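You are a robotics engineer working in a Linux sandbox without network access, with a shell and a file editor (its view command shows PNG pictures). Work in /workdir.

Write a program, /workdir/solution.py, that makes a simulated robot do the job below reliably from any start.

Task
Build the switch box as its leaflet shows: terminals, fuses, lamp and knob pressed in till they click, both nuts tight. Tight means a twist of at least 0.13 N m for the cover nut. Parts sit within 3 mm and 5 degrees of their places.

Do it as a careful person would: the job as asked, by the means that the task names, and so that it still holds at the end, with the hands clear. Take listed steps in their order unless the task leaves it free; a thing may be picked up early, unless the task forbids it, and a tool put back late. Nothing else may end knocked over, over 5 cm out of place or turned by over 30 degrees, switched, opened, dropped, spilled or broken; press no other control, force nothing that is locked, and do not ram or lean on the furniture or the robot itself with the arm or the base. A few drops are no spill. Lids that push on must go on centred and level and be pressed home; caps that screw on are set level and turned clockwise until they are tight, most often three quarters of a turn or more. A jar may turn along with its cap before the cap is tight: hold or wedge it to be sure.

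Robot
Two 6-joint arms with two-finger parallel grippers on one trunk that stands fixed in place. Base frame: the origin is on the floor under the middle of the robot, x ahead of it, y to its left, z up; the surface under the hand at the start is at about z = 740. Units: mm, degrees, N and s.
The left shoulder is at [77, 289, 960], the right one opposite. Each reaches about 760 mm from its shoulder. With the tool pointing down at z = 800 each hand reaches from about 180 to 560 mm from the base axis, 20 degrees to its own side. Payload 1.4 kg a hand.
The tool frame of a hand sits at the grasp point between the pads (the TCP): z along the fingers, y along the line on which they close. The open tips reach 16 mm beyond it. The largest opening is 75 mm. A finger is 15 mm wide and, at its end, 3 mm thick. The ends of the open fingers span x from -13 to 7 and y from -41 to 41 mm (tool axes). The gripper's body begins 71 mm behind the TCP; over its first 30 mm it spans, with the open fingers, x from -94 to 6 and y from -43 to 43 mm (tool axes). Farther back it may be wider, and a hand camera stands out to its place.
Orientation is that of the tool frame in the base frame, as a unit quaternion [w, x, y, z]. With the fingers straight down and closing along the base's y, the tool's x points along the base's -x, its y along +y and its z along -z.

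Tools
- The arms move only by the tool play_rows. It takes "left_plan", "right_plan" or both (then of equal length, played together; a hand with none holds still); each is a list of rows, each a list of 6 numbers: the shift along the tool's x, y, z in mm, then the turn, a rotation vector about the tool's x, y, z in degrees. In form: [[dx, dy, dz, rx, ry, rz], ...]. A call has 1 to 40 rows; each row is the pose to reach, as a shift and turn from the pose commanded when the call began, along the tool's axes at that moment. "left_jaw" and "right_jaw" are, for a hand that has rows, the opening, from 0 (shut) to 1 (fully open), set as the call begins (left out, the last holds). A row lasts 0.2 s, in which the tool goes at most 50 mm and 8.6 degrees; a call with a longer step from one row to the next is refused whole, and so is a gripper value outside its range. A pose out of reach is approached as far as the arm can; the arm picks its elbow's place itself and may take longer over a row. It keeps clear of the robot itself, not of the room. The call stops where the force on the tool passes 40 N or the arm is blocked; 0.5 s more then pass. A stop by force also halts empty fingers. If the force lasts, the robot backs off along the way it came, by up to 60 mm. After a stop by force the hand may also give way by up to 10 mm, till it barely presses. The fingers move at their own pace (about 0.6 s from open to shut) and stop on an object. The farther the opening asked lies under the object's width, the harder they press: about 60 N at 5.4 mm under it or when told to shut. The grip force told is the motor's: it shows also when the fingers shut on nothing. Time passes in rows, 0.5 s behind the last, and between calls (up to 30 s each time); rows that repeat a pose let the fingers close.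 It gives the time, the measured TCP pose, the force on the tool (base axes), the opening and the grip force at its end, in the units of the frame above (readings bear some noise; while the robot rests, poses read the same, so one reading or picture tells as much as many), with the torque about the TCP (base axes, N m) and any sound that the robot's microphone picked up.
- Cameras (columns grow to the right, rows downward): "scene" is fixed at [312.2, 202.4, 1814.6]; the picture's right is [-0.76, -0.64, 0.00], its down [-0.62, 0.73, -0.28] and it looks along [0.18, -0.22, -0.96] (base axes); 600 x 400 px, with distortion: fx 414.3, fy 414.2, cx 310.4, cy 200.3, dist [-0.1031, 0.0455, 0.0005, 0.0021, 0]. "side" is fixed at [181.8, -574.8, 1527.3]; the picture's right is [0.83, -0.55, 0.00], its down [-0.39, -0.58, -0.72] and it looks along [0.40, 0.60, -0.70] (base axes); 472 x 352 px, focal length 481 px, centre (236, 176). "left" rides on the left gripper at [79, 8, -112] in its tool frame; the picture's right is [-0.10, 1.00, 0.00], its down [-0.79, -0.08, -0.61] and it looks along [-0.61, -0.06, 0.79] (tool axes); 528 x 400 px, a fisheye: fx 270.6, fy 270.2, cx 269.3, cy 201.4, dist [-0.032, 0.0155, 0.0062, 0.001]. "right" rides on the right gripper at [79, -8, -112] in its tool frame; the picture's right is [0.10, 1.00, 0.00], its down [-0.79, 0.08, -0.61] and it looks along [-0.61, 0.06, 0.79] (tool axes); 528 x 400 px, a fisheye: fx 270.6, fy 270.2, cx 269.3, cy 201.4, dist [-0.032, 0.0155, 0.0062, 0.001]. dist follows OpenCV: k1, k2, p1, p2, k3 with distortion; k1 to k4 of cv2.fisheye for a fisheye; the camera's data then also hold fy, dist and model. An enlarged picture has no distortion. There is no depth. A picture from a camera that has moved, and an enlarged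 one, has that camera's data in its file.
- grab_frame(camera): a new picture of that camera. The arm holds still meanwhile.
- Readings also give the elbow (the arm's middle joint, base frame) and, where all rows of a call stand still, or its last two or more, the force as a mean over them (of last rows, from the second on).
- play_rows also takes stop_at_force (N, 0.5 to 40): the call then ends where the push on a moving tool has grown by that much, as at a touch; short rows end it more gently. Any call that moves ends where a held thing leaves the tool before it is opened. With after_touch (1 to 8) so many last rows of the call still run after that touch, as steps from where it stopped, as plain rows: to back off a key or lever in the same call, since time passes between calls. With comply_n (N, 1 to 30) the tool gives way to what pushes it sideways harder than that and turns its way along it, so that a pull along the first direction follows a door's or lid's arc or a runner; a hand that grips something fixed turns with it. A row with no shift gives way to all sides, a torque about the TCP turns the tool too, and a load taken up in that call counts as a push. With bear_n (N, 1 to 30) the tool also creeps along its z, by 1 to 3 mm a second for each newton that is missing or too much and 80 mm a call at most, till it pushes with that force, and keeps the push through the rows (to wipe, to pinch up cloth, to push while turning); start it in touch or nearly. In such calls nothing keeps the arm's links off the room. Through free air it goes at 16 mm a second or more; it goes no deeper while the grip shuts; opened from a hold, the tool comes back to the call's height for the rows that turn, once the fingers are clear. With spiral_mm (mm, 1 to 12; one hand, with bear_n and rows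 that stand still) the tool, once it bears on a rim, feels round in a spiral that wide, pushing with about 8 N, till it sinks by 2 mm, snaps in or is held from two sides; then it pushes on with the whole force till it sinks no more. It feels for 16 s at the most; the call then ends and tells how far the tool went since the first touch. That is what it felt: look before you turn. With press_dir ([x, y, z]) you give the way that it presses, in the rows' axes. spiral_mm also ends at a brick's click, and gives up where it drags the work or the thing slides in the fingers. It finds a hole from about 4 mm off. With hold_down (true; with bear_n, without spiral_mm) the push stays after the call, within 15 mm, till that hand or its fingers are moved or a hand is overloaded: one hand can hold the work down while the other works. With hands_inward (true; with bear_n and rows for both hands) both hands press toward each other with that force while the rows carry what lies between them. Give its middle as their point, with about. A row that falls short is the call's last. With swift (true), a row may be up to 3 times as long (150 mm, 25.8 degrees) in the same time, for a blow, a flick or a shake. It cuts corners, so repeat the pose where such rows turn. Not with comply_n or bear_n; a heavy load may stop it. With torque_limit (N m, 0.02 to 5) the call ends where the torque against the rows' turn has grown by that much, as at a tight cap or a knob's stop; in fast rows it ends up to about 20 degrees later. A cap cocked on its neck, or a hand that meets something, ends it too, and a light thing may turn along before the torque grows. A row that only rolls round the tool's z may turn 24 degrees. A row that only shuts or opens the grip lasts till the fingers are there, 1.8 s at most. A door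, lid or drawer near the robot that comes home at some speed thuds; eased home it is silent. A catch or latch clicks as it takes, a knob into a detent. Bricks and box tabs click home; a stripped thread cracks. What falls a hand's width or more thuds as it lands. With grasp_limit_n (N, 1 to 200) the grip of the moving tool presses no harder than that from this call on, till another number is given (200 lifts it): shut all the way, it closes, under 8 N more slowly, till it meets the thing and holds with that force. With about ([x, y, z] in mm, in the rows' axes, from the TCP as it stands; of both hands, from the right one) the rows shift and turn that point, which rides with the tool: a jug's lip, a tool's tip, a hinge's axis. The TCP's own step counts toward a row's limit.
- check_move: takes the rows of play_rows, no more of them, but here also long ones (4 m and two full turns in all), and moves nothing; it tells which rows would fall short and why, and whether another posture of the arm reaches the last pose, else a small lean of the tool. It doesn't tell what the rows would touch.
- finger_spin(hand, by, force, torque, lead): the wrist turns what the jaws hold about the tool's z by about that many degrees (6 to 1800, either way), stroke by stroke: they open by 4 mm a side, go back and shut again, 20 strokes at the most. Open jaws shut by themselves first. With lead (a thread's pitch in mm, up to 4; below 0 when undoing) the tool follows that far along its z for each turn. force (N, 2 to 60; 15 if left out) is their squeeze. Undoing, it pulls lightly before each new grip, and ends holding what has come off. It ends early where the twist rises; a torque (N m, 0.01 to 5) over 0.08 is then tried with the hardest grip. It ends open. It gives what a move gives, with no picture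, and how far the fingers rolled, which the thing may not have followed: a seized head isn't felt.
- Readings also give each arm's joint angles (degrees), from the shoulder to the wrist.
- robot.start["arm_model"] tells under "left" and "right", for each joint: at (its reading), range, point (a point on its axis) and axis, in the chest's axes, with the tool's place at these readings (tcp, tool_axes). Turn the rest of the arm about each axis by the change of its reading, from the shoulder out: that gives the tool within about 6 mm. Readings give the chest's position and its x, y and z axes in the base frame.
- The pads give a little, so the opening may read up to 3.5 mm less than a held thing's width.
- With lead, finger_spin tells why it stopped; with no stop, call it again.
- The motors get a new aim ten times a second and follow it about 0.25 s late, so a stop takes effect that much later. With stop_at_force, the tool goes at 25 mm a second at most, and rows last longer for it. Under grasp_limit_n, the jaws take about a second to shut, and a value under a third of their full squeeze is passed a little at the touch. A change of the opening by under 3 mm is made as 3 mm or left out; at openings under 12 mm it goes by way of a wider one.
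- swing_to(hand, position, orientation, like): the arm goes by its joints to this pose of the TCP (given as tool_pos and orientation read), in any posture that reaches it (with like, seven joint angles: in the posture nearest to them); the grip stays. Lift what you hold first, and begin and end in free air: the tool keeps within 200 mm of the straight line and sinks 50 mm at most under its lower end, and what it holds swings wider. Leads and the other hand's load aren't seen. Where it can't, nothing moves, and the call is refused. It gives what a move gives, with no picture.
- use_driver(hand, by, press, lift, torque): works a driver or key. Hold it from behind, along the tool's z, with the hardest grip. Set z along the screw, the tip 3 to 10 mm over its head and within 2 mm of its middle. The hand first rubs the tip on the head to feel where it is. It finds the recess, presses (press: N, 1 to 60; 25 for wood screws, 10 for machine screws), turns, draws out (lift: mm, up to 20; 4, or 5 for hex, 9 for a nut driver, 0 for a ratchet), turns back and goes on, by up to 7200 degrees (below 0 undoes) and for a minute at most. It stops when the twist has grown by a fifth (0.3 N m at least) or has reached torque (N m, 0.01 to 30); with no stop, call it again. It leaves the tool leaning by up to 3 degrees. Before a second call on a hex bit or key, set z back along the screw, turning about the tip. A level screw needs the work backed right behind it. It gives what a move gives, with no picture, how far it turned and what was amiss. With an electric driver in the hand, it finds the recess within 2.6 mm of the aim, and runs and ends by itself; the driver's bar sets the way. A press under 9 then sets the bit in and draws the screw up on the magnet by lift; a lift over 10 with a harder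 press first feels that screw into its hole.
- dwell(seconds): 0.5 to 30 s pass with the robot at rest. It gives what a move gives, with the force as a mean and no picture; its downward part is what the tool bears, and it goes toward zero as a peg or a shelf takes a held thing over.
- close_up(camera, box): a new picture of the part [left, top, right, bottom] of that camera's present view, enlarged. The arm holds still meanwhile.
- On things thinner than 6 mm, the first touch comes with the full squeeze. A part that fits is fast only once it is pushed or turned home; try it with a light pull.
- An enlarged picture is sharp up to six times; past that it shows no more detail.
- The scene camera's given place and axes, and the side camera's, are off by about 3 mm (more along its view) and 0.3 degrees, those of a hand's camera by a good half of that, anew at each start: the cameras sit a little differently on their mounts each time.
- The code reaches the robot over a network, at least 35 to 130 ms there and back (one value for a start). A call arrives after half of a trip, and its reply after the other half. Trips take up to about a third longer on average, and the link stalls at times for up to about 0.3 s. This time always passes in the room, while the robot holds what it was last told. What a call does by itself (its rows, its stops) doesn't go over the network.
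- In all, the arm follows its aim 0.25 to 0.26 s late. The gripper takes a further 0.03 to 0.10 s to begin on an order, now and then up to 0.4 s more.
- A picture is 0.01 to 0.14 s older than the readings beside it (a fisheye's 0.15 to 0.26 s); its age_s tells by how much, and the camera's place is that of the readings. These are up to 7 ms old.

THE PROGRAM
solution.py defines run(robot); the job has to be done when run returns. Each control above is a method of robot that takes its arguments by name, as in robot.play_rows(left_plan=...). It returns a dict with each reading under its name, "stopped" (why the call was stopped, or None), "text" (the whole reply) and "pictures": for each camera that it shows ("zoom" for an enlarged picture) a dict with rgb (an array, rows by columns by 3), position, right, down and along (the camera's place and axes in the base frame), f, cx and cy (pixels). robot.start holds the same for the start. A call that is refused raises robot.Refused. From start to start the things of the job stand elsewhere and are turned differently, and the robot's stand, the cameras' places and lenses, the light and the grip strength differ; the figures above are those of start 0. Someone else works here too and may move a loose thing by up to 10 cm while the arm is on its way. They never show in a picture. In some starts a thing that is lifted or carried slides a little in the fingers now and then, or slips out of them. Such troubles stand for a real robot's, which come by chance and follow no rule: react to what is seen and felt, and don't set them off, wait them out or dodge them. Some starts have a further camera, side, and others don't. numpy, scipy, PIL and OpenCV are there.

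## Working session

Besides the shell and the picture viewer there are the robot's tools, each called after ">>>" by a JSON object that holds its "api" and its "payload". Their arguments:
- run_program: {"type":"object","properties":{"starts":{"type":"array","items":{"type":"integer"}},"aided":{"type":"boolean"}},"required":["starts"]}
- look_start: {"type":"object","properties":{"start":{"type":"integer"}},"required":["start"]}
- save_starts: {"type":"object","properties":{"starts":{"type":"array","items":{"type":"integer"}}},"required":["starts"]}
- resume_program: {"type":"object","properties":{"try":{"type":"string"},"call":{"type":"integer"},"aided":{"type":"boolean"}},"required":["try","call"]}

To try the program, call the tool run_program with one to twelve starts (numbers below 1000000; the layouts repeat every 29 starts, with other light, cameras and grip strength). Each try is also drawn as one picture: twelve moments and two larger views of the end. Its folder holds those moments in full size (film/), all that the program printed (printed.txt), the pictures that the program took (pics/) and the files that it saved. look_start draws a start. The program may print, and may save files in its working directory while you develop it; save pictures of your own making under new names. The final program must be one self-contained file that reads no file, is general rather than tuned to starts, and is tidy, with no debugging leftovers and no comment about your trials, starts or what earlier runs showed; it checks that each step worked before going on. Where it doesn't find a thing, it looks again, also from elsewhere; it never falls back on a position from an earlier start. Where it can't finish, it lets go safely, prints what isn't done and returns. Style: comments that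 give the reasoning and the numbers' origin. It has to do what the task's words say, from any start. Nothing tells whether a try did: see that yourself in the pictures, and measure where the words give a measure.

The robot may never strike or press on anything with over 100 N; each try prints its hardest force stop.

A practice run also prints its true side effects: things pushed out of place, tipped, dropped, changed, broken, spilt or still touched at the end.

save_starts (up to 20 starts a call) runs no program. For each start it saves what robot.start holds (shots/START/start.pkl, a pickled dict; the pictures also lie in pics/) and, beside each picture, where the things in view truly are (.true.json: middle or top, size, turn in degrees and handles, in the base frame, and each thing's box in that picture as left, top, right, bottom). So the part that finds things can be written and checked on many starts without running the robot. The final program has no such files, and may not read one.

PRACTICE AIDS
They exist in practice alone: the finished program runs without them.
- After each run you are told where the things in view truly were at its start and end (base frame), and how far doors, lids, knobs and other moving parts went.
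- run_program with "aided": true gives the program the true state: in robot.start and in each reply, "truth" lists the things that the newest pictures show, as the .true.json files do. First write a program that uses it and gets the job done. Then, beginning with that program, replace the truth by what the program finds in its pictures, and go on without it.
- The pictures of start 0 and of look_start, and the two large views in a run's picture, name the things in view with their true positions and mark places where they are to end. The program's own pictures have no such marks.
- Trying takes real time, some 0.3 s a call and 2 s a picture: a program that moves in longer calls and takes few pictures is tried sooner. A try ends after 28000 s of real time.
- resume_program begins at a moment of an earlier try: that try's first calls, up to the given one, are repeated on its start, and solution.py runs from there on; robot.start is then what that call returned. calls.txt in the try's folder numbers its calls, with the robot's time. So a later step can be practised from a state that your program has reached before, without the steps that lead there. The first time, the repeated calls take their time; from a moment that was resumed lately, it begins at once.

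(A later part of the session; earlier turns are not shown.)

>>> {"api": "run_program", "payload": {"starts": [308,309,310,311,312,313,314,315,316]}}

```text
start 308: the program ran to its end; ended at 1470 s after 727 calls; force stops 0; side effects: none; picture: runs/070_start308/film.png
truly, at the start (base frame, mm): cable grommet middle [466.0, 232.0, 765.0], turned 90.0 degrees; cable grommet middle [401.0, 62.0, 765.0], turned 119.0 degrees; cover panel middle [606.0, 345.0, 776.0], turned -90.0 degrees; grey terminal middle [638.0, -206.0, 759.0], turned -97.0 degrees; blue terminal middle [341.0, -43.0, 747.0], turned 163.0 degrees; green terminal middle [353.0, -118.0, 756.0], turned -180.0 degrees; fuse carrier middle [605.0, -104.0, 761.0], turned -66.0 degrees; cover nut middle [391.0, 408.0, 759.0], turned 151.0 degrees; fuse carrier middle [422.0, -74.0, 761.0], turned -9.0 degrees; cover nut middle [491.0, -115.0, 759.0], turned 90.0 degrees; pilot lamp middle [556.0, -175.0, 768.0], turned 90.0 degrees; fluted knob middle [488.0, -50.0, 760.0], turned 90.0 degrees; switch box middle [521.0, 120.0, 781.0], turned -90.0 degrees; assembly board middle [521.0, 120.0, 752.0], turned -90.0 degrees
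truly, at the end (base frame, mm): cable grommet middle [488.0, 211.0, 781.0], turned 92.0 degrees; cable grommet middle [494.0, 31.0, 781.0], turned 92.0 degrees; cover panel middle [521.0, 122.0, 806.0], turned -88.0 degrees; grey terminal middle [536.0, 172.0, 771.0], turned -88.0 degrees; blue terminal middle [537.0, 155.0, 771.0], turned -89.0 degrees; green terminal middle [537.0, 138.0, 771.0], turned -88.0 degrees; fuse carrier middle [539.0, 76.0, 774.0], turned -88.0 degrees; cover nut middle [519.0, 197.0, 803.0], turned -171.0 degrees; fuse carrier middle [538.0, 106.0, 774.0], turned -88.0 degrees; cover nut middle [524.0, 45.0, 803.0], turned 67.0 degrees; pilot lamp middle [487.0, 81.0, 796.0], turned 84.0 degrees; fluted knob middle [484.0, 160.0, 804.0], turned 13.0 degrees; ear defenders middle [100.0, -750.0, 1001.0], turned 170.0 degrees; safety goggles middle [-100.0, -650.0, 997.0], turned -170.0 degrees; top tool cabinet drawer middle [-100.0, -617.0, 872.0], slid to 0.0 (shut 0.0, open 375.0); second tool cabinet drawer middle [-100.0, -617.0, 779.0], slid to 0.0 (shut 0.0, open 375.0)
truly, parts that move: top tool cabinet drawer slides from 0 (shut) to 375 (open) mm: 0 at the start, 0 to 0 on the way, 0 at the end; second tool cabinet drawer slides from 0 (shut) to 375 (open) mm: 0 at the start, 0 to 0 on the way, 0 at the end
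blue terminal: the fingers meet something at the blue terminal
The switch box is built.

start 309: the program ran to its end; ended at 1382 s after 628 calls; force stops 0; side effects: none; picture: runs/070_start309/film.png
truly, at the start (base frame, mm): cable grommet middle [465.0, 306.0, 765.0], turned 140.0 degrees; cable grommet middle [423.0, 7.0, 765.0], turned 14.0 degrees; cover panel middle [606.0, 295.0, 776.0], turned -90.0 degrees; grey terminal middle [602.0, -231.0, 759.0], turned 109.0 degrees; blue terminal middle [506.0, -172.0, 759.0], turned 24.0 degrees; green terminal middle [605.0, -82.0, 759.0], turned -16.0 degrees; fuse carrier middle [404.0, -161.0, 761.0], turned 165.0 degrees; cover nut middle [399.0, 337.0, 759.0], turned -19.0 degrees; fuse carrier middle [340.0, -166.0, 755.0], turned 180.0 degrees; cover nut middle [427.0, -102.0, 759.0], turned -84.0 degrees; pilot lamp middle [556.0, -225.0, 768.0], turned 90.0 degrees; fluted knob middle [488.0, -100.0, 760.0], turned 90.0 degrees; switch box middle [521.0, 70.0, 781.0], turned -90.0 degrees; assembly board middle [521.0, 70.0, 752.0], turned -90.0 degrees
truly, at the end (base frame, mm): cable grommet middle [465.0, 306.0, 765.0], turned 139.0 degrees; cable grommet middle [423.0, 7.0, 765.0], turned 14.0 degrees; cover panel middle [606.0, 295.0, 776.0], turned -90.0 degrees; grey terminal middle [540.0, -84.0, 766.0], turned 96.0 degrees; blue terminal middle [537.0, 103.0, 771.0], turned -90.0 degrees; green terminal middle [537.0, 86.0, 771.0], turned 90.0 degrees; fuse carrier middle [404.0, -161.0, 761.0], turned 165.0 degrees; cover nut middle [399.0, 337.0, 759.0], turned -19.0 degrees; fuse carrier middle [340.0, -166.0, 754.0], turned -180.0 degrees; cover nut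 middle [427.0, -102.0, 759.0], turned -84.0 degrees; pilot lamp middle [556.0, -225.0, 768.0], turned 90.0 degrees; fluted knob middle [488.0, -100.0, 760.0], turned 90.0 degrees; ear defenders middle [100.0, -800.0, 1001.0], turned 170.0 degrees; safety goggles middle [-100.0, -700.0, 997.0], turned -170.0 degrees; top tool cabinet drawer middle [-100.0, -667.0, 872.0], slid to 0.0 (shut 0.0, open 375.0); folded work shirt middle [490.0, 596.0, 769.0], turned -89.0 degrees
truly, parts that move: top tool cabinet drawer slides from 0 (shut) to 375 (open) mm: 0 at the start, 0 to 0 on the way, 0 at the end
grey terminal: stopped in row 9 (right hand): the held thing left the tool; the commanded pose is now the measured one
grey terminal: the grey terminal is not where it was
grey terminal: no grey terminal is to be seen
grey terminal: no grey terminal is to be seen
grey terminal: no grey terminal is to be seen
grey terminal: the grey terminal is not where it was
grey terminal: the grey terminal is not where it was
grey terminal: no grey terminal is to be seen
grey terminal: the grey terminal is not where it was
grey terminal: no grey terminal is to be seen
grey terminal: the grey terminal is not where it was
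grey terminal: the grey terminal is not where it was
grey terminal: the grey terminal is not where it was
grey terminal: the grey terminal is not where it was
grey terminal: the grey terminal is not where it was
Not done: grey terminal, fuse carrier, fuse carrier, cable grommet, cable grommet, cover panel, cover nut, cover nut, fluted knob, pilot lamp

start 310: the program ran to its end; ended at 1349 s after 654 calls; force stops 0; side effects: none; picture: runs/070_start310/film.png
truly, at the start (base frame, mm): cable grommet middle [519.0, 230.0, 765.0], turned -59.0 degrees; cable grommet middle [458.0, 160.0, 765.0], turned -61.0 degrees; cover panel middle [606.0, 245.0, 776.0], turned -90.0 degrees; grey terminal middle [639.0, -298.0, 759.0], turned -25.0 degrees; blue terminal middle [481.0, -150.0, 759.0], turned 86.0 degrees; green terminal middle [345.0, -127.0, 754.0], turned 180.0 degrees; fuse carrier middle [345.0, -175.0, 756.0], turned 180.0 degrees; cover nut middle [404.0, 325.0, 759.0], turned -67.0 degrees; fuse carrier middle [477.0, -219.0, 761.0], turned 132.0 degrees; cover nut middle [557.0, -181.0, 759.0], turned -3.0 degrees; pilot lamp middle [556.0, -275.0, 768.0], turned 90.0 degrees; fluted knob middle [593.0, -133.0, 760.0], turned 92.0 degrees; folded work shirt middle [490.0, 546.0, 769.0], turned -89.0 degrees; folded work shirt middle [507.0, 551.0, 749.0], turned -91.0 degrees; switch box middle [521.0, 20.0, 781.0], turned -90.0 degrees; assembly board middle [521.0, 20.0, 752.0], turned -90.0 degrees
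truly, at the end (base frame, mm): cable grommet middle [493.0, -70.0, 781.0], turned -89.0 degrees; cable grommet middle [491.0, 110.0, 781.0], turned -89.0 degrees; cover panel middle [522.0, 20.0, 806.0], turned -90.0 degrees; grey terminal middle [538.0, 70.0, 771.0], turned 90.0 degrees; blue terminal middle [538.0, 53.0, 771.0], turned 90.0 degrees; green terminal middle [538.0, 36.0, 771.0], turned 91.0 degrees; fuse carrier middle [538.0, -26.0, 774.0], turned -89.0 degrees; cover nut middle [521.0, 96.0, 803.0], turned -14.0 degrees; fuse carrier middle [538.0, 4.0, 774.0], turned -89.0 degrees; cover nut middle [523.0, -56.0, 803.0], turned -78.0 degrees; pilot lamp middle [486.0, -20.0, 796.0], turned -22.0 degrees; fluted knob middle [486.0, 60.0, 804.0], turned 91.0 degrees; ear defenders middle [100.0, -850.0, 1001.0], turned 170.0 degrees; safety goggles middle [-100.0, -750.0, 997.0], turned -170.0 degrees; folded work shirt middle [490.0, 546.0, 769.0], turned -89.0 degrees; top tool cabinet drawer middle [-100.0, -717.0, 872.0], slid to 0.0 (shut 0.0, open 375.0)
truly, parts that move: top tool cabinet drawer slides from 0 (shut) to 375 (open) mm: 0 at the start, 0 to 0 on the way, 0 at the end
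The switch box is built.

start 311: the program ran to its end; ended at 1407 s after 682 calls; force stops 0; side effects: none; picture: runs/070_start311/film.png
truly, at the start (base frame, mm): cable grommet middle [665.0, 57.0, 765.0], turned 166.0 degrees; cable grommet middle [393.0, 119.0, 765.0], turned 66.0 degrees; cover panel middle [606.0, 295.0, 776.0], turned -90.0 degrees; grey terminal middle [348.0, -215.0, 755.0], turned -180.0 degrees; blue terminal middle [617.0, -170.0, 759.0], turned 178.0 degrees; green terminal middle [378.0, -109.0, 759.0], turned 73.0 degrees; fuse carrier middle [534.0, -75.0, 761.0], turned -66.0 degrees; cover nut middle [396.0, 373.0, 759.0], turned -57.0 degrees; fuse carrier middle [536.0, -164.0, 768.0], turned 84.0 degrees; cover nut middle [432.0, -103.0, 759.0], turned 155.0 degrees; pilot lamp middle [556.0, -225.0, 768.0], turned 90.0 degrees; fluted knob middle [480.0, -110.0, 760.0], turned -133.0 degrees; folded work shirt middle [490.0, 596.0, 769.0], turned -89.0 degrees; folded work shirt middle [507.0, 601.0, 749.0], turned -91.0 degrees; switch box middle [521.0, 70.0, 781.0], turned -90.0 degrees; assembly board middle [521.0, 70.0, 752.0], turned -90.0 degrees
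truly, at the end (base frame, mm): cable grommet middle [489.0, -20.0, 781.0], turned 90.0 degrees; cable grommet middle [490.0, 161.0, 781.0], turned 90.0 degrees; cover panel middle [520.0, 70.0, 806.0], turned -91.0 degrees; grey terminal middle [536.0, 120.0, 771.0], turned 90.0 degrees; blue terminal middle [536.0, 103.0, 771.0], turned -90.0 degrees; green terminal middle [536.0, 86.0, 771.0], turned -91.0 degrees; fuse carrier middle [536.0, 54.0, 774.0], turned -90.0 degrees; cover nut middle [521.0, 146.0, 803.0], turned 2.0 degrees; fuse carrier middle [536.0, 24.0, 774.0], turned 90.0 degrees; cover nut middle [520.0, -6.0, 803.0], turned 62.0 degrees; pilot lamp middle [483.0, 30.0, 796.0], turned 29.0 degrees; fluted knob middle [484.0, 110.0, 804.0], turned -179.0 degrees; ear defenders middle [100.0, -800.0, 1001.0], turned 170.0 degrees; safety goggles middle [-100.0, -700.0, 997.0], turned -170.0 degrees; top tool cabinet drawer middle [-100.0, -667.0, 872.0], slid to 0.0 (shut 0.0, open 375.0); folded work shirt middle [490.0, 596.0, 769.0], turned -89.0 degrees
truly, parts that move: top tool cabinet drawer slides from 0 (shut) to 375 (open) mm: 0 at the start, 0 to 0 on the way, 0 at the end
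The switch box is built.

start 312: the program ran to its end; ended at 1328 s after 664 calls; force stops 0; side effects: none; picture: runs/070_start312/film.png
truly, at the start (base frame, mm): cable grommet middle [644.0, 187.0, 765.0], turned 96.0 degrees; cable grommet middle [406.0, 354.0, 765.0], turned -129.0 degrees; cover panel middle [606.0, 345.0, 776.0], turned -90.0 degrees; grey terminal middle [625.0, -175.0, 759.0], turned 162.0 degrees; blue terminal middle [346.0, -33.0, 754.0], turned -180.0 degrees; green terminal middle [366.0, -112.0, 759.0], turned 176.0 degrees; fuse carrier middle [431.0, -37.0, 761.0], turned 150.0 degrees; cover nut middle [433.0, 449.0, 759.0], turned -122.0 degrees; fuse carrier middle [556.0, -115.0, 768.0], turned -90.0 degrees; cover nut middle [425.0, -101.0, 759.0], turned 138.0 degrees; pilot lamp middle [556.0, -175.0, 768.0], turned 90.0 degrees; fluted knob middle [486.0, -106.0, 760.0], turned -134.0 degrees; switch box middle [521.0, 120.0, 781.0], turned -90.0 degrees; assembly board middle [521.0, 120.0, 752.0], turned -90.0 degrees
truly, at the end (base frame, mm): cable grommet middle [491.0, 209.0, 781.0], turned 91.0 degrees; cable grommet middle [495.0, 29.0, 781.0], turned -89.0 degrees; cover panel middle [522.0, 119.0, 806.0], turned -89.0 degrees; grey terminal middle [538.0, 170.0, 771.0], turned -89.0 degrees; blue terminal middle [538.0, 153.0, 771.0], turned -89.0 degrees; green terminal middle [539.0, 136.0, 771.0], turned -88.0 degrees; fuse carrier middle [539.0, 104.0, 774.0], turned -89.0 degrees; cover nut middle [521.0, 196.0, 803.0], turned -115.0 degrees; fuse carrier middle [540.0, 74.0, 774.0], turned -89.0 degrees; cover nut middle [525.0, 44.0, 803.0], turned 45.0 degrees;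 pilot lamp middle [487.0, 78.0, 796.0], turned 24.0 degrees; fluted knob middle [486.0, 159.0, 804.0], turned -147.0 degrees; ear defenders middle [100.0, -750.0, 1001.0], turned 170.0 degrees; safety goggles middle [-100.0, -650.0, 997.0], turned -170.0 degrees; top tool cabinet drawer middle [-100.0, -617.0, 872.0], slid to 0.0 (shut 0.0, open 375.0); second tool cabinet drawer middle [-100.0, -617.0, 779.0], slid to 0.0 (shut 0.0, open 375.0)
truly, parts that move: top tool cabinet drawer slides from 0 (shut) to 375 (open) mm: 0 at the start, 0 to 0 on the way, 0 at the end; second tool cabinet drawer slides from 0 (shut) to 375 (open) mm: 0 at the start, 0 to 0 on the way, 0 at the end
fuse carrier: the fuse carrier is not where it was
cover nut: stopped in row 5 (left hand): the held thing left the tool; the commanded pose is now the measured one
The switch box is built.

start 313: the program ran to its end; ended at 1345 s after 666 calls; force stops 0; side effects: none; picture: runs/070_start313/film.png
truly, at the start (base frame, mm): cable grommet middle [399.0, 201.0, 765.0], turned -52.0 degrees; cable grommet middle [439.0, 301.0, 765.0], turned -79.0 degrees; cover panel middle [606.0, 345.0, 776.0], turned -90.0 degrees; grey terminal middle [606.0, -206.0, 759.0], turned -45.0 degrees; blue terminal middle [402.0, -68.0, 759.0], turned -120.0 degrees; green terminal middle [494.0, -23.0, 759.0], turned 160.0 degrees; fuse carrier middle [601.0, -58.0, 761.0], turned -68.0 degrees; cover nut middle [467.0, 413.0, 759.0], turned -21.0 degrees; fuse carrier middle [556.0, -115.0, 768.0], turned -90.0 degrees; cover nut middle [334.0, -88.0, 747.0], turned -25.0 degrees; pilot lamp middle [556.0, -175.0, 768.0], turned 90.0 degrees; fluted knob middle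 [480.0, -116.0, 760.0], turned 15.0 degrees; ear defenders middle [100.0, -750.0, 1001.0], turned 170.0 degrees; switch box middle [521.0, 120.0, 781.0], turned -90.0 degrees; assembly board middle [521.0, 120.0, 752.0], turned -90.0 degrees; safety goggles middle [-100.0, -650.0, 997.0], turned -170.0 degrees
truly, at the end (base frame, mm): cable grommet middle [490.0, 212.0, 781.0], turned -89.0 degrees; cable grommet middle [494.0, 32.0, 781.0], turned -89.0 degrees; cover panel middle [522.0, 123.0, 806.0], turned -89.0 degrees; grey terminal middle [537.0, 173.0, 771.0], turned 92.0 degrees; blue terminal middle [537.0, 156.0, 771.0], turned -89.0 degrees; green terminal middle [538.0, 139.0, 771.0], turned 92.0 degrees; fuse carrier middle [538.0, 107.0, 774.0], turned -89.0 degrees; cover nut middle [520.0, 198.0, 803.0], turned 50.0 degrees; fuse carrier middle [539.0, 77.0, 774.0], turned -89.0 degrees; cover nut middle [524.0, 46.0, 803.0], turned -105.0 degrees; pilot lamp middle [487.0, 82.0, 796.0], turned 69.0 degrees; fluted knob middle [485.0, 161.0, 804.0], turned -59.0 degrees; ear defenders middle [100.0, -750.0, 1001.0], turned 170.0 degrees; safety goggles middle [-100.0, -650.0, 997.0], turned -170.0 degrees; top tool cabinet drawer middle [-100.0, -617.0, 872.0], slid to 0.0 (shut 0.0, open 375.0); second tool cabinet drawer middle [-100.0, -617.0, 779.0], slid to 0.0 (shut 0.0, open 375.0)
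truly, parts that move: top tool cabinet drawer slides from 0 (shut) to 375 (open) mm: 0 at the start, 0 to 0 on the way, 0 at the end; second tool cabinet drawer slides from 0 (shut) to 375 (open) mm: 0 at the start, 0 to 0 on the way, 0 at the end
The switch box is built.

start 314: the program ran to its end; ended at 1425 s after 695 calls; force stops 0; side effects: none; picture: runs/070_start314/film.png
truly, at the start (base frame, mm): cable grommet middle [397.0, 162.0, 765.0], turned -127.0 degrees; cable grommet middle [371.0, -40.0, 765.0], turned 118.0 degrees; cover panel middle [606.0, 195.0, 776.0], turned -90.0 degrees; grey terminal middle [622.0, -301.0, 759.0], turned 133.0 degrees; blue terminal middle [331.0, -180.0, 747.0], turned 136.0 degrees; green terminal middle [511.0, -192.0, 759.0], turned 99.0 degrees; fuse carrier middle [622.0, -220.0, 761.0], turned 70.0 degrees; cover nut middle [438.0, 292.0, 759.0], turned 176.0 degrees; fuse carrier middle [443.0, -226.0, 761.0], turned 91.0 degrees; cover nut middle [322.0, -260.0, 747.0], turned 72.0 degrees; pilot lamp middle [556.0, -325.0, 768.0], turned 90.0 degrees; fluted knob middle [451.0, -177.0, 760.0], turned -180.0 degrees; switch box middle [521.0, -30.0, 781.0], turned -90.0 degrees; assembly board middle [521.0, -30.0, 752.0], turned -90.0 degrees
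truly, at the end (base frame, mm): cable grommet middle [491.0, 61.0, 781.0], turned -91.0 degrees; cable grommet middle [489.0, -119.0, 781.0], turned 89.0 degrees; cover panel middle [519.0, -30.0, 806.0], turned -91.0 degrees; grey terminal middle [537.0, 20.0, 771.0], turned -91.0 degrees; blue terminal middle [537.0, 3.0, 771.0], turned -91.0 degrees; green terminal middle [536.0, -14.0, 771.0], turned -90.0 degrees; fuse carrier middle [535.0, -76.0, 774.0], turned -91.0 degrees; cover nut middle [521.0, 46.0, 803.0], turned -135.0 degrees; fuse carrier middle [535.0, -46.0, 774.0], turned -91.0 degrees; cover nut middle [519.0, -106.0, 803.0], turned -62.0 degrees; pilot lamp middle [483.0, -70.0, 796.0], turned 113.0 degrees; fluted knob middle [485.0, 11.0, 804.0], turned -30.0 degrees; folded work shirt middle [490.0, 496.0, 769.0], turned -89.0 degrees; ear defenders middle [100.0, -900.0, 1001.0], turned 170.0 degrees; folded work shirt middle [507.0, 501.0, 749.0], turned -91.0 degrees; safety goggles middle [-100.0, -800.0, 997.0], turned -170.0 degrees
fuse carrier: the fingers do not get the fuse carrier
cable grommet: the cable grommet is not where it was
The switch box is built.

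start 315: the program ran to its end; ended at 1512 s after 762 calls; force stops 0; side effects: none; picture: runs/070_start315/film.png
truly, at the start (base frame, mm): cable grommet middle [385.0, -129.0, 765.0], turned 142.0 degrees; cable grommet middle [615.0, 20.0, 765.0], turned 78.0 degrees; cover panel middle [606.0, 145.0, 776.0], turned -90.0 degrees; grey terminal middle [637.0, -356.0, 759.0], turned -47.0 degrees; blue terminal middle [541.0, -223.0, 759.0], turned -93.0 degrees; green terminal middle [396.0, -254.0, 759.0], turned 12.0 degrees; fuse carrier middle [478.0, -253.0, 761.0], turned 128.0 degrees; cover nut middle [423.0, 186.0, 759.0], turned 55.0 degrees; fuse carrier middle [619.0, -238.0, 761.0], turned 154.0 degrees; cover nut middle [491.0, -315.0, 759.0], turned 90.0 degrees; pilot lamp middle [556.0, -375.0, 768.0], turned 90.0 degrees; fluted knob middle [345.0, -289.0, 748.0], turned 81.0 degrees; switch box middle [521.0, -80.0, 781.0], turned -90.0 degrees; assembly board middle [521.0, -80.0, 752.0], turned -90.0 degrees
truly, at the end (base frame, mm): cable grommet middle [494.0, -169.0, 781.0], turned 91.0 degrees; cable grommet middle [492.0, 10.0, 781.0], turned 91.0 degrees; cover panel middle [524.0, -79.0, 806.0], turned -89.0 degrees; grey terminal middle [538.0, -29.0, 771.0], turned -89.0 degrees; blue terminal middle [538.0, -46.0, 771.0], turned -89.0 degrees; green terminal middle [539.0, -63.0, 771.0], turned -89.0 degrees; fuse carrier middle [539.0, -95.0, 774.0], turned -89.0 degrees; cover nut middle [522.0, -3.0, 803.0], turned 94.0 degrees; fuse carrier middle [539.0, -125.0, 774.0], turned -89.0 degrees; cover nut middle [524.0, -155.0, 803.0], turned -12.0 degrees; pilot lamp middle [488.0, -120.0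, 796.0], turned -97.0 degrees; fluted knob middle [486.0, -40.0, 804.0], turned 4.0 degrees; folded work shirt middle [490.0, 446.0, 769.0], turned -89.0 degrees; folded work shirt middle [507.0, 451.0, 749.0], turned -91.0 degrees
blue terminal: the fingers meet something at the blue terminal
fuse carrier: the fuse carrier is not where it was
The switch box is built.

start 316: the program ran to its end; ended at 1366 s after 708 calls; force stops 0; side effects: none; picture: runs/070_start316/film.png
truly, at the start (base frame, mm): cable grommet middle [408.0, 33.0, 765.0], turned -151.0 degrees; cable grommet middle [408.0, 327.0, 765.0], turned -94.0 degrees; cover panel middle [606.0, 345.0, 776.0], turned -90.0 degrees; grey terminal middle [650.0, -88.0, 759.0], turned 62.0 degrees; blue terminal middle [421.0, -120.0, 766.0], turned -90.0 degrees; green terminal middle [436.0, -62.0, 759.0], turned -21.0 degrees; fuse carrier middle [333.0, -93.0, 754.0], turned -173.0 degrees; cover nut middle [487.0, 437.0, 759.0], turned -170.0 degrees; fuse carrier middle [537.0, -86.0, 761.0], turned 97.0 degrees; cover nut middle [592.0, -62.0, 759.0], turned 174.0 degrees; pilot lamp middle [556.0, -175.0, 768.0], turned 90.0 degrees; fluted knob middle [322.0, -24.0, 748.0], turned -104.0 degrees; switch box middle [521.0, 120.0, 781.0], turned -90.0 degrees; assembly board middle [521.0, 120.0, 752.0], turned -90.0 degrees
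truly, at the end (base frame, mm): cable grommet middle [489.0, 36.0, 781.0], turned -90.0 degrees; cable grommet middle [488.0, 215.0, 781.0], turned -90.0 degrees; cover panel middle [519.0, 127.0, 806.0], turned -89.0 degrees; grey terminal middle [535.0, 176.0, 771.0], turned 90.0 degrees; blue terminal middle [535.0, 159.0, 771.0], turned -90.0 degrees; green terminal middle [535.0, 142.0, 771.0], turned 90.0 degrees; fuse carrier middle [535.0, 80.0, 774.0], turned 90.0 degrees; cover nut middle [519.0, 202.0, 803.0], turned -131.0 degrees; fuse carrier middle [535.0, 110.0, 774.0], turned -90.0 degrees; cover nut middle [519.0, 50.0, 803.0], turned 155.0 degrees; pilot lamp middle [483.0, 87.0, 796.0], turned 144.0 degrees; fluted knob middle [483.0, 166.0, 804.0], turned -105.0 degrees; ear defenders middle [100.0, -750.0, 1001.0], turned 170.0 degrees; safety goggles middle [-100.0, -650.0, 997.0], turned -170.0 degrees; top tool cabinet drawer middle [-100.0, -617.0, 872.0], slid to 0.0 (shut 0.0, open 375.0); second tool cabinet drawer middle [-100.0, -617.0, 779.0], slid to 0.0 (shut 0.0, open 375.0)
truly, parts that move: top tool cabinet drawer slides from 0 (shut) to 375 (open) mm: 0 at the start, 0 to 0 on the way, 0 at the end; second tool cabinet drawer slides from 0 (shut) to 375 (open) mm: 0 at the start, 0 to 0 on the way, 0 at the end
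The switch box is built.
```

```bash
cd /workdir; cat lib/finding.py; grep -n "left the tool\|swing_to\|scene" runs/070_start309/calls.txt | cut -c1-200 | head -40; ls runs/070_start309/pics | wc -l
```

```text
from things import *

# ----------------------------------------------------------------------------------------------------
# Finding the things
# ----------------------------------------------------------------------------------------------------

# Colours are taken as logarithms against the board's, which takes out the light. Hues: red and blue over green.
# A shaded face is lit by the wood round it, so each hue is taken as the way from two thirds of it to the whole.
HUES = {'wood': (0, 0), 'plain': (-0.19, 0.18), 'blue': (-0.54, 0.61), 'green': (-0.73, -0.34),
        'brass': (-0.02, -0.45), 'gleam': (-0.14, -0.14), 'red': (1.08, -0.07)}
TABLE_COLOUR = np.array([0.25, 0.27, 0.18])
# Plain things differ in their level of green: black is -0.3 (0.1 where it gleams), a grey terminal 0.4, a fuse 0.77.
BLACK_BELOW, DARK_BELOW, PALE_ABOVE, FUSE_ABOVE = -0.55, 0.22, -0.15, 0.58
GLEAM_ABOVE = 0.52      # brass that mirrors a lamp has nearly the table's hue, but is lighter


def outlines(view, shape, T, tone=None):
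    """The outlines of a shape's solids in a view; with a tone, of those that have it (pale, if not painted)."""
    return [cv2.convexHull(view.project(apply(T, hull)).astype(np.float32))[:, 0]
            for k, hull in enumerate(shape.hulls) if tone in (None, shape.tones.get(k, 'pale'))]


def fill(image, polygons, value, rim=0):
    for polygon in polygons:
        polygon = np.int32(np.clip(polygon, -1e4, 1e4) * 16)
        cv2.fillConvexPoly(image, polygon, value, shift=4)
        if rim:
            cv2.polylines(image, [polygon], True, value, 2 * rim, shift=4)
    return image


def on_level(view, uv, z):
    """The point at the height z that shows at a pixel."""
    ray = view.rays(uv)[0]
    return view.T[:3, 3] + ray * (z - view.T[2, 3]) / min(ray[2], -0.01)


def along_sight(view, T, z):
    """T, shifted along the line of sight till its origin is at the height z."""
    return frame(T[:3, :3], on_level(view, view.project(T[:3, 3]), z))


def level_spread(T, aside, up, tilt, yaw):
    """The covariance of the pose T from its deviations in the room's axes."""
    return spread_in(frame(T[:3, :3].T), (aside, aside, up, tilt, tilt, yaw))


def level_fit(view, shape, T, rise=0.05):
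    """The fit of a large thing that stands level within about 10 mm of T."""
    return Fit([view], shape, T, (8, 8, rise, 0.02, 0.02, 3), (12, 8, 6, 4, 2.5, 1.5, 1.2))


def locate(view, shape, T, reach, rise=0.05):
    """The best fit of a large thing that stands level, within `reach` mm of T and turned any way."""
    pixels, best = reach * view.f / norm(T[:3, 3] - view.T[:3, 3]), None
    for yaw in sorted(range(-87, 91, 3), key=abs):
        for S in search(view, shape, T @ turn(Z * yaw), pixels, count=2):
            fit = level_fit(view, shape, along_sight(view, frame(T[:3, :3] @ rot(Z * yaw), S[:3, 3]), T[2, 3]), rise)
            best = fit if best is None or fit.found * fit.count > best.found * best.count else best
        if best.found > 0.6:
            break
    return best


class Finder:
    """Finds loose parts in one view: by colour, then by outline in every way that they may lie, then by edges."""

    def __init__(self, view, bench, parts):
        self.view, self.bench, self.parts, self.sightings = view, bench, list(parts), {}
        view.screens += [(BOX, bench.box, 0.5), (FIXTURES, bench.board, -1.0)]
        view.shading = True         # it shifts with the light, so it spoils a measure, but it tells which way up a part is
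        log = np.log(cv2.GaussianBlur(view.rgb.astype(np.float32), (0, 0), 1.2) + 10)
        uv = view.grid(30)
        ground = np.array([on_level(view, p, bench.board[2, 3]) for p in uv])
        off_board = (np.abs(apply(inv(bench.board), ground)[:, :2]) > BOARD_HALF).any(axis=1)
        wood = log[uv[:, 1].astype(int), uv[:, 0].astype(int)] - np.outer(off_board, TABLE_COLOUR)
        log -= np.median(wood[view.unscreened(ground) | (np.arange(len(uv)) == 0)], axis=0).astype(np.float32)
        self.level = log[..., 1]
        far = np.array([np.minimum(*((log[..., 0] - self.level - share * red) ** 2
                                     + (log[..., 2] - self.level - share * blue) ** 2 for share in (0.67, 1)))
                        for red, blue in HUES.values()])
        like = np.exp((far.min(axis=0) - far) / 0.008)
        like = dict(zip(HUES, like / like.sum(axis=0)))
        # The board's sheen is half plain, so the less plain a pixel is, the darker it has to be to count as dark.
        plain = np.minimum((log[..., 2] - log[..., 0]) / np.ptp(HUES['plain']), 1)
        like['dark'] = np.maximum(like['plain'] * (self.level < DARK_BELOW - 0.8 * (1 - plain)), self.level < BLACK_BELOW)
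        like['pale'] = like['plain'] * np.clip(0.5 + 2 * (self.level - PALE_ABOVE), 0.3, 1)
        like['brass'] += like.pop('gleam') * (self.level > GLEAM_ABOVE)
        # A pixel votes for a tone (1) or against it (-1); where a known thing has that tone, it says nothing.
        self.votes = {tone: (2 * share - 1) * view.rgb.any(axis=2) for tone, share in like.items()}
        for shape, T, _ in view.screens:
            if shape is not FIXTURES:
                self.strike_out(shape, T)
        for part in bench.parts:
            if part.T is not None and part not in parts:
                self.strike_out(part.kind.shape, part.T)

    def strike_out(self, shape, T):
        """Small parts may still be found on the box and the cover, where those have another tone."""
        if (apply(inv(self.view.T) @ T, shape.corners)[:, 2] > 1).any():
            for tone, votes in self.votes.items():
                fill(votes, outlines(self.view, shape, T, tone if shape in (BOX, COVER.shape) else None), 0, rim=3)

    def find(self, ghosts=()):
        """Gives the parts their poses, the surest first."""
        while self.parts:
            blobs = {tone: self.blobs(tone) for tone in {part.tone for part in self.parts}}
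            options = [(*self.sighting(part, blob), part) for part in self.parts for blob in blobs[part.tone]]
            options = [(worth, score, T, part) for worth, score, T, part in options
                       if score > 0.45 and self.likely(part, T[:3, 3], ghosts)]
            if not options:
                break
            worth, score, T, part = max(options, key=lambda option: 0.5 * option[0] + option[1])
            trace('found', part.name, worth, score, np.r_[T[:3, 3], T[2, :3]], np.sort([o[1] for o in options if o[3] is part])[-3:])
            part.T = T
            self.strike_out(part.kind.shape, T)
            self.parts.remove(part)

    def likely(self, part, spot, ghosts):
        """A part lies neither where another does, nor where its kind has proved a ghost, nor behind the board."""
        return (self.bench.vacant(spot) and all(norm(spot - place) > 9 for kind, place in ghosts if kind is part.kind)
                and apply(inv(self.bench.board), spot)[0] < BOARD_HALF[0] + 35)

    def blobs(self, tone):
        """Boxes round the patches of a tone: left, top, width, height and their area."""
        mask = cv2.morphologyEx(np.uint8(self.votes[tone] > 0.2), cv2.MORPH_OPEN, np.ones((7, 7)))
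        return [tuple(blob) for blob in cv2.connectedComponentsWithStats(mask)[2][1:] if blob[4] > 150]

    def sighting(self, part, blob):
        """The pose in which the part explains a blob best: how much speaks for it, how well (0 to 1) it fits, the pose."""
        key = part.kind, part.tone, blob
        if key not in self.sightings:
            self.sightings[key] = max(self.candidates(part, blob), key=lambda option: option[0], default=(0, 0, None))
        return self.sightings[key]

    def ways(self, part, spot):
        """Groups of like poses that a part may have at a spot, with a toll for an unlikely lie, and if they lean."""
        kind, board = part.kind, self.bench.board
        local, in_box = apply(inv(board), spot), (np.abs(apply(inv(self.bench.box), spot)[:2]) < BOX.high[:2]).all()
        # A part may lean on the board's edge, or any way on the fittings in the box.
        slopes = [(k, np.sign(local[k]) * degrees) for k in (0, 1) for degrees in (17, 33) if abs(abs(local[k]) - BOARD_HALF[k] - 5) < 22]
        slopes += [(k, degrees) for k in (0, 1) for degrees in (-25, 25) if in_box]
        leans = [np.eye(4)] + [turn(np.cross(Z, board[:3, k]) * degrees) for k, degrees in slopes]
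        for (k, lie), lean in itertools.product(enumerate(kind.lies), leans):
            yaws = np.arange(0, 360 // (len(kind.twins) if abs(lie[2, 2]) > 0.9 else 1), 15)
            for some in np.split(yaws, 4 if len(yaws) == 24 else 1):
                yield 0.02 * k, lean is not leans[0], [shift(spot) @ lean @ turn(Z * yaw) @ lie for yaw in some]
        for T in self.bench.stands(kind):
            if norm((T[:3, 3] - spot)[:2] / [2, 1]) < 15:
                yield -0.15, False, [T @ turn(Z * yaw) for yaw in (-8, 0, 8)]

    def rested(self, part, T):
        """T, shifted along the line of sight till the part rests on what is under it. A slight tilt is dropped."""
        up = part.kind.up(T)
        level = angle(up, Z) < 6
        if level:
            T = frame(rot(np.degrees(np.cross(up, Z))) @ T[:3, :3], T[:3, 3])
        for _ in range(3):
            skin = apply(T, part.kind.shape.skin)
            floor = self.bench.floor(T[None, :3, 3] if level else skin, part)
            # A level part whose middle is this near the board can't be beside it.
            if level and (np.abs(apply(inv(self.bench.board), T[:3, 3])[:2]) < BOARD_HALF + 4).all():
                floor = np.maximum(floor, self.bench.board[2, 3])
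            T = along_sight(self.view, T, T[2, 3] + np.percentile(floor - skin[:, 2], 100 if level else 97))
        return T

    def unpropped(self, part, T):
        """Whether a part is tilted without bearing on two levels. It may still lean on a neighbour, but seldom does."""
        skin = apply(T, part.kind.shape.skin)
        floor = self.bench.floor(skin, part)
        return angle(part.kind.up(T), Z) > 3 and np.ptp(floor[skin[:, 2] - floor < (skin[:, 2] - floor).min() + 4.5]) < 5

    def candidates(self, part, blob):
        view, shape = self.view, part.kind.shape
        middle, z = np.add(blob[:2], np.divide(blob[2:4], 2)), self.bench.board[2, 3]
        z = self.bench.floor(on_level(view, middle, z + 10)[None], part)[0]
        spot = on_level(view, middle, z + 10) - 10 * Z
        scale = view.f / max(apply(inv(view.T), spot)[2], 1)       # pixels a mm; the outlines are matched at one a mm
        area = blob[4] / scale ** 2
        if not 60 < area < 3500:
            return
        radius = int(1.3 * part.kind.radius) + 4
        # A part's middle is within its blob, except that only one end of the lamp is red.
        size = (np.divide(blob[2:4], scale) + 2 * radius + 20 * (part.kind is LAMP)).astype(int)
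        corner = middle - size * scale / 2

        def cut(image):
            warp = np.c_[np.eye(2) * scale, corner]
            return cv2.warpAffine(cv2.blur(image, (round(scale),) * 2), warp, size.tolist(), flags=cv2.WARP_INVERSE_MAP | 1)

        def outline(T, origin, extent):
            return fill(np.zeros(extent[::-1], np.float32), [(p - origin) / scale for p in outlines(view, shape, T)], 1)

        def match(T):
            template = outline(T, view.project(T[:3, 3]) - radius * scale, (2 * radius,) * 2)
            _, gain, _, at = cv2.minMaxLoc(cv2.matchTemplate(votes, template, cv2.TM_CCORR))
            return gain, frame(T[:3, :3], on_level(view, corner + np.add(at, radius) * scale, T[2, 3]))
        votes = np.max([cut(self.votes[tone]) for tone in {part.tone, *shape.tones.values()}], axis=0)
        matches = [(*max(map(match, poses), key=lambda m: m[0]), toll, leans) for toll, leans, poses in self.ways(part, spot)]
        matches.sort(key=lambda m: -m[0] * (1 - 2 * m[2]))
        matches = matches[:20] + [(gain, T, toll, True) for gain, T, toll, leans in matches[:2] if toll >= 0 and not leans]
        blurs = np.array([2, 1.3, 0.8, 0.6]) * scale ** 0.8 + 0.4
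        for gain, T, toll, leans in matches:
            if gain > max(0.7 * matches[0][0], 0.4 * min(area, 400)):
                tilt = 9 if leans else 0.1
                T = self.rested(part, Fit([view], shape, T, level_spread(T, 3, 0.5, tilt, 10), blurs).T)
                fit = Fit([view], shape, T, level_spread(T, 1, 0.1, 0.1, 3), blurs[-2:])
                inside = outline(fit.T, corner, size) > 0
                filled = votes[inside].sum() / max(inside.sum(), min(area, 1.3 * inside.sum()), 1)
                score = fit.found * (0.5 + 0.5 * filled) + 0.15 * filled
                if part.tone == 'pale' and inside.any():
                    light = np.percentile(cut(self.level)[inside], 70)
                    score -= np.clip((FUSE_ABOVE - light) * (1 if part.kind is FUSE else -1), 0, 0.15)
                worth = fit.evidence(view, 1.6 * scale) / (4 * part.kind.radius) + 0.5 * filled - toll
                worth -= 0.15 * self.unpropped(part, fit.T)
                trace('  cand', part.name, fit.T[:3, 3], fit.T[2, :3], gain, toll, self.unpropped(part, fit.T), fit.found, filled, score, worth)
                yield worth, score, fit.T
1:1 1.8 s swing_to
2:2 3.4 s swing_to
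37:37 71.9 s swing_to
64:64 135.5 s swing_to
109:109 234.3 s swing_to
141:141 307.6 s swing_to
168:168 361.3 s swing_to
181:181 386.7 s swing_to
200:200 424.4 s swing_to
221:221 466.6 s swing_to
233:233 501.3 s swing_to
260:260 552.5 s swing_to
270:270 580.4 s swing_to
297:297 632.4 s swing_to
307:307 660.0 s swing_to
334:334 708.5 s swing_to
361:361 766.2 s swing_to
390:390 829.5 s swing_to
402:402 864.0 s swing_to
429:429 911.4 s swing_to
458:458 975.9 s swing_to
470:470 1011.1 s swing_to
497:497 1061.0 s swing_to
524:524 1115.7 s swing_to
555:555 1189.8 s swing_to
584:584 1252.3 s swing_to
594:594 1288.7 s swing_to
615:615 1329.9 s swing_to
625:625 1365.7 s swing_to
760
```

View /workdir/runs/070_start309/film.png

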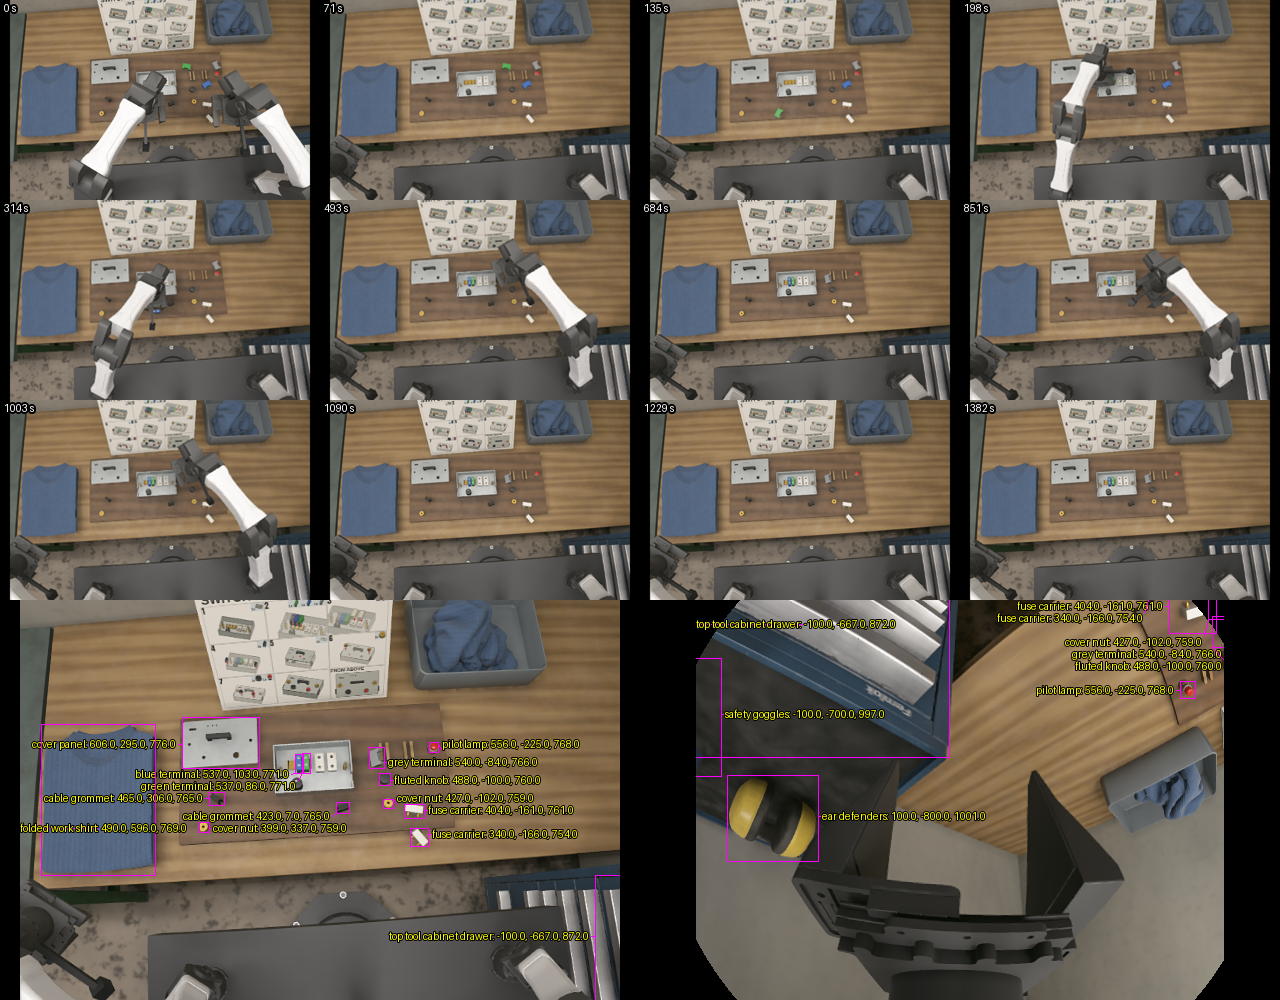

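```bash
cd /workdir; sed -n 165,270p runs/070_start309/calls.txt | cut -c1-80 | paste - - - | column -t -s$'\t' | head -40; ls runs/070_start309/pics | grep png | sed -n 60,140p | tr '\n' ' '; cat tmp/sheet.py; cat tmp/f3.py
```

```text
195_zoom.png 200_zoom.png 214_scene.png 215_zoom.png 216_zoom.png 217_zoom.png 218_zoom.png 219_zoom.png 220_zoom.png 221_zoom.png 222_zoom.png 223_zoom.png 224_zoom.png 225_zoom.png 226_zoom.png 227_zoom.png 228_zoom.png 229_zoom.png 230_zoom.png 234_zoom.png 236_scene.png 237_zoom.png 238_zoom.png 239_zoom.png 240_zoom.png 241_zoom.png 242_zoom.png 243_zoom.png 244_zoom.png 245_zoom.png 246_zoom.png 247_zoom.png 248_zoom.png 249_zoom.png 250_zoom.png 251_zoom.png 252_zoom.png 256_zoom.png 258_zoom.png 260_zoom.png 262_zoom.png 265_zoom.png 269_zoom.png 271_zoom.png 273_zoom.png 276_zoom.png 278_scene.png 279_zoom.png 280_zoom.png 281_zoom.png 282_zoom.png 283_zoom.png 284_zoom.png 285_zoom.png 286_zoom.png 287_zoom.png 288_zoom.png 289_zoom.png 290_zoom.png 291_zoom.png 292_zoom.png 293_zoom.png 294_zoom.png 298_zoom.png 300_zoom.png 302_zoom.png 304_zoom.png 308_zoom.png 311_zoom.png 313_zoom.png 315_zoom.png 317_scene.png 318_zoom.png 319_zoom.png 320_zoom.png 321_zoom.png 322_zoom.png 323_zoom.png 324_zoom.png 325_zoom.png 326_zoom.png """sheet.py RUN lo hi [cell] : contact sheet of a run's pictures -> tmp/m.png"""
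import sys,glob
from PIL import Image, ImageDraw
run,lo,hi=sys.argv[1],int(sys.argv[2]),int(sys.argv[3]);c=int(sys.argv[4]) if len(sys.argv)>4 else 200
fs=sorted(glob.glob(f'/workdir/runs/{run}/pics/*.png'),key=lambda f:int(f.split('/')[-1].split('_')[0]))
import json
num=lambda f:int(f.split('/')[-1].split('_')[0])
fs=[f for f in fs if lo<=num(f)<=hi and json.load(open(f[:-3]+'json'))['position'][2]<1500]
n=1600//c
W=Image.new('RGB',(n*c,((len(fs)+n-1)//n)*c))
for i,f in enumerate(fs):
    im=Image.open(f).convert('RGB');im.thumbnail((c,c));ImageDraw.Draw(im).text((2,2),str(num(f)),fill='yellow');W.paste(im,((i%n)*c,(i//n)*c))
W.save('/workdir/tmp/m.png');print(len(fs))
import sys;sys.path.insert(0,'/workdir/tmp')
from bundle import *
from finding import *
import tracing,os
want=[int(a) for a in sys.argv[1:] if a.isdigit()];ims=[]
if os.path.exists('trace.txt'): os.remove('trace.txt')
tracing.S['on']=True
crops=[]
def crop(f,c,p,n):
    c=f.project(c);k=3;S=270
    v=View(dict(rgb=cv2.warpAffine(f.rgb,np.array([[k,0,S/2-k*c[0]],[0,k,S/2-k*c[1]]]),(S,S),flags=cv2.INTER_CUBIC),f=f.f*k,cx=(f.centre[0]-c[0])*k+S/2+.5,cy=(f.centre[1]-c[1])*k+S/2+.5),f.T)
    crops.extend([cv2.putText(draw(v,[],1,1.2),str(n),(3,18),0,.6,(255,255,255),1),draw(v,[(p.kind.shape,p.T)] if p.T is not None else [],1,1.2)])
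for n,(c,f),th in scenes():
    if want and n not in want: continue
    t0=time.time();tb=truth_bench(th);trace('SCENE',n)
    bc=locate(c,BOX,shift((520,20,752)),160);board=locate(f,GROUND,bc.T,20,8);dz=752-board.T[2,3];f.T=shift(Z*dz)@f.T;board.T=shift(Z*dz)@board.T;box=locate(f,BOX,board.T,10)
    parts=[Part(p.name,p.kind,p.tone) for p in tb.parts];b=Bench(parts,board.T,box.T)
    cov=locate(f,COVER.shape,b.at(*COVER_REST,15),20);b.cover.T=cov.T;t1=time.time()
    Finder(f,b,[p for p in parts if p.T is None]).find();miss=[p for p in parts if p.T is None]
    off=tb.box@inv(board.T);bad=[]
    for p in parts:
        if p.T is None:
            for t in th:
                if t['name']==p.name: crop(f,apply(inv(off),t['centre']),p,n)
        if p.T is None or p.kind is COVER: continue
        T=off@p.T;t=min([t for t in th if t['name']==p.name],key=lambda t:norm(t['centre']-T[:3,3]))
        d=T[:3,3]-t['centre'];dt=angle(T[:3,2],Z)-t['tilt']
        if norm(d)>3.5 or abs(dt)>7: bad.append(f"{p.name[:9]} d={d.round(0)} tilt {angle(T[:3,2],Z):.0f}/{t['tilt']}");crop(f,apply(inv(off),t['centre']),p,n)
    if bad or miss: print(n,f'{t1-t0:.1f}+{time.time()-t1:.1f}s',f'{dz:.1f} {bc.found:.2f} {box.found:.2f} {board.found:.2f} {cov.found:.2f}',untwist(inv(board.T)@box.T)[[0,1,5]].round(1),'MISSING '+str([p.name for p in miss]) if miss else '',bad,flush=True)
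    f.screens=[]
    if want: ims.append(draw(f,[(p.kind.shape,p.T) for p in parts if p.T is not None]+[(BOX,b.box),(FIXTURES,b.board),(GROUND,b.board)]))
if ims: sheet(ims,1)
if crops: sheet(crops[:36],6,'/workdir/tmp/c.png')bash: column: command not found
```

```bash
cd /workdir; python3 tmp/sheet.py 070_start309 200 400 266; sed -n 175,240p runs/070_start309/calls.txt | cut -c1-40 | tr '\n' ';'; grep -n "FIXTURES\|NESTS" lib/models.py; grep -n "def fixtures" -A18 lib/models.py
```

```text
31
175 375.9 s play_rows;176 378.1 s play_rows;177 381.1 s play_rows;178 382.1 s play_rows;179 383.1 s play_rows;180 385.9 s play_rows;181 386.7 s swing_to;182 392.9 s play_rows;183 393.0 s grab_frame;184 393.1 s close_up;185 393.2 s close_up;186 393.3 s close_up;187 393.4 s close_up;188 393.5 s close_up;189 393.6 s close_up;190 393.8 s close_up;191 393.9 s close_up;192 394.0 s close_up;193 394.1 s close_up;194 394.2 s close_up;195 394.3 s close_up;196 394.4 s close_up;197 394.5 s close_up;198 394.7 s close_up;199 394.8 s close_up;200 424.4 s swing_to;201 432.3 s play_rows;202 432.4 s close_up;203 440.4 s play_rows;204 440.5 s grab_frame;205 440.6 s close_up;206 440.7 s close_up;207 440.8 s close_up;208 441.0 s close_up;209 441.1 s close_up;210 441.2 s close_up;211 441.3 s close_up;212 441.4 s close_up;213 441.5 s close_up;214 441.6 s close_up;215 441.7 s close_up;216 441.9 s close_up;217 442.0 s close_up;218 442.1 s close_up;219 442.2 s close_up;220 442.3 s close_up;221 466.6 s swing_to;222 472.4 s play_rows;223 472.5 s close_up;224 477.2 s play_rows;225 477.3 s close_up;226 482.0 s play_rows;227 482.1 s close_up;228 487.8 s play_rows;229 487.9 s close_up;230 493.3 s play_rows;231 493.4 s close_up;232 500.4 s play_rows;233 501.3 s swing_to;234 506.3 s play_rows;235 506.4 s close_up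;236 511.0 s play_rows;237 511.1 s close_up;238 515.7 s play_rows;239 515.8 s close_up;240 520.2 s play_rows;14:NESTS, NEST_TOP = [(35.0, -175.0), (35.0, -235.0)], 12.0      # pairs of bars on which a fuse can stand
64:    for (x, y), m in itertools.product(NESTS, (1, -1)):
171:BOX, FIXTURES, GROUND = box_shape(), fixtures_shape(), ground_shape()
61:def fixtures_shape():
62-    """What stands fixed on the board beside the box."""
63-    s = Shape(1.5)
64-    for (x, y), m in itertools.product(NESTS, (1, -1)):
65-        s.block(x - 21, x + 21, y + m * 4.5, y + m * 11.5, 0, NEST_TOP)
66-    for a in range(0, 360, 45):
67-        s.prism([np.add(LAMP_RING, rot(Z * b)[:2, 0] * r) for b, r in ((a, 9), (a, 12.5), (a + 45, 12.5), (a + 45, 9))],
68-                2, 0, 11.5, '')
69-    s.block(*np.add(np.repeat(COVER_REST, 2), (-58, 58, -70, 70)), 0, NEST_TOP, '')
70-    return s.done()
71-
72-
73-def ground_shape():
74-    """The board and the table under it."""
75-    s = Shape(8.0)
76-    s.block(*np.c_[-BOARD_HALF, BOARD_HALF].ravel(), -BOARD, 0, 'h')
77-    s.block(-600, 600, -900, 900, -BOARD - 50, -BOARD, '')
78-    return s.done()
79-
```

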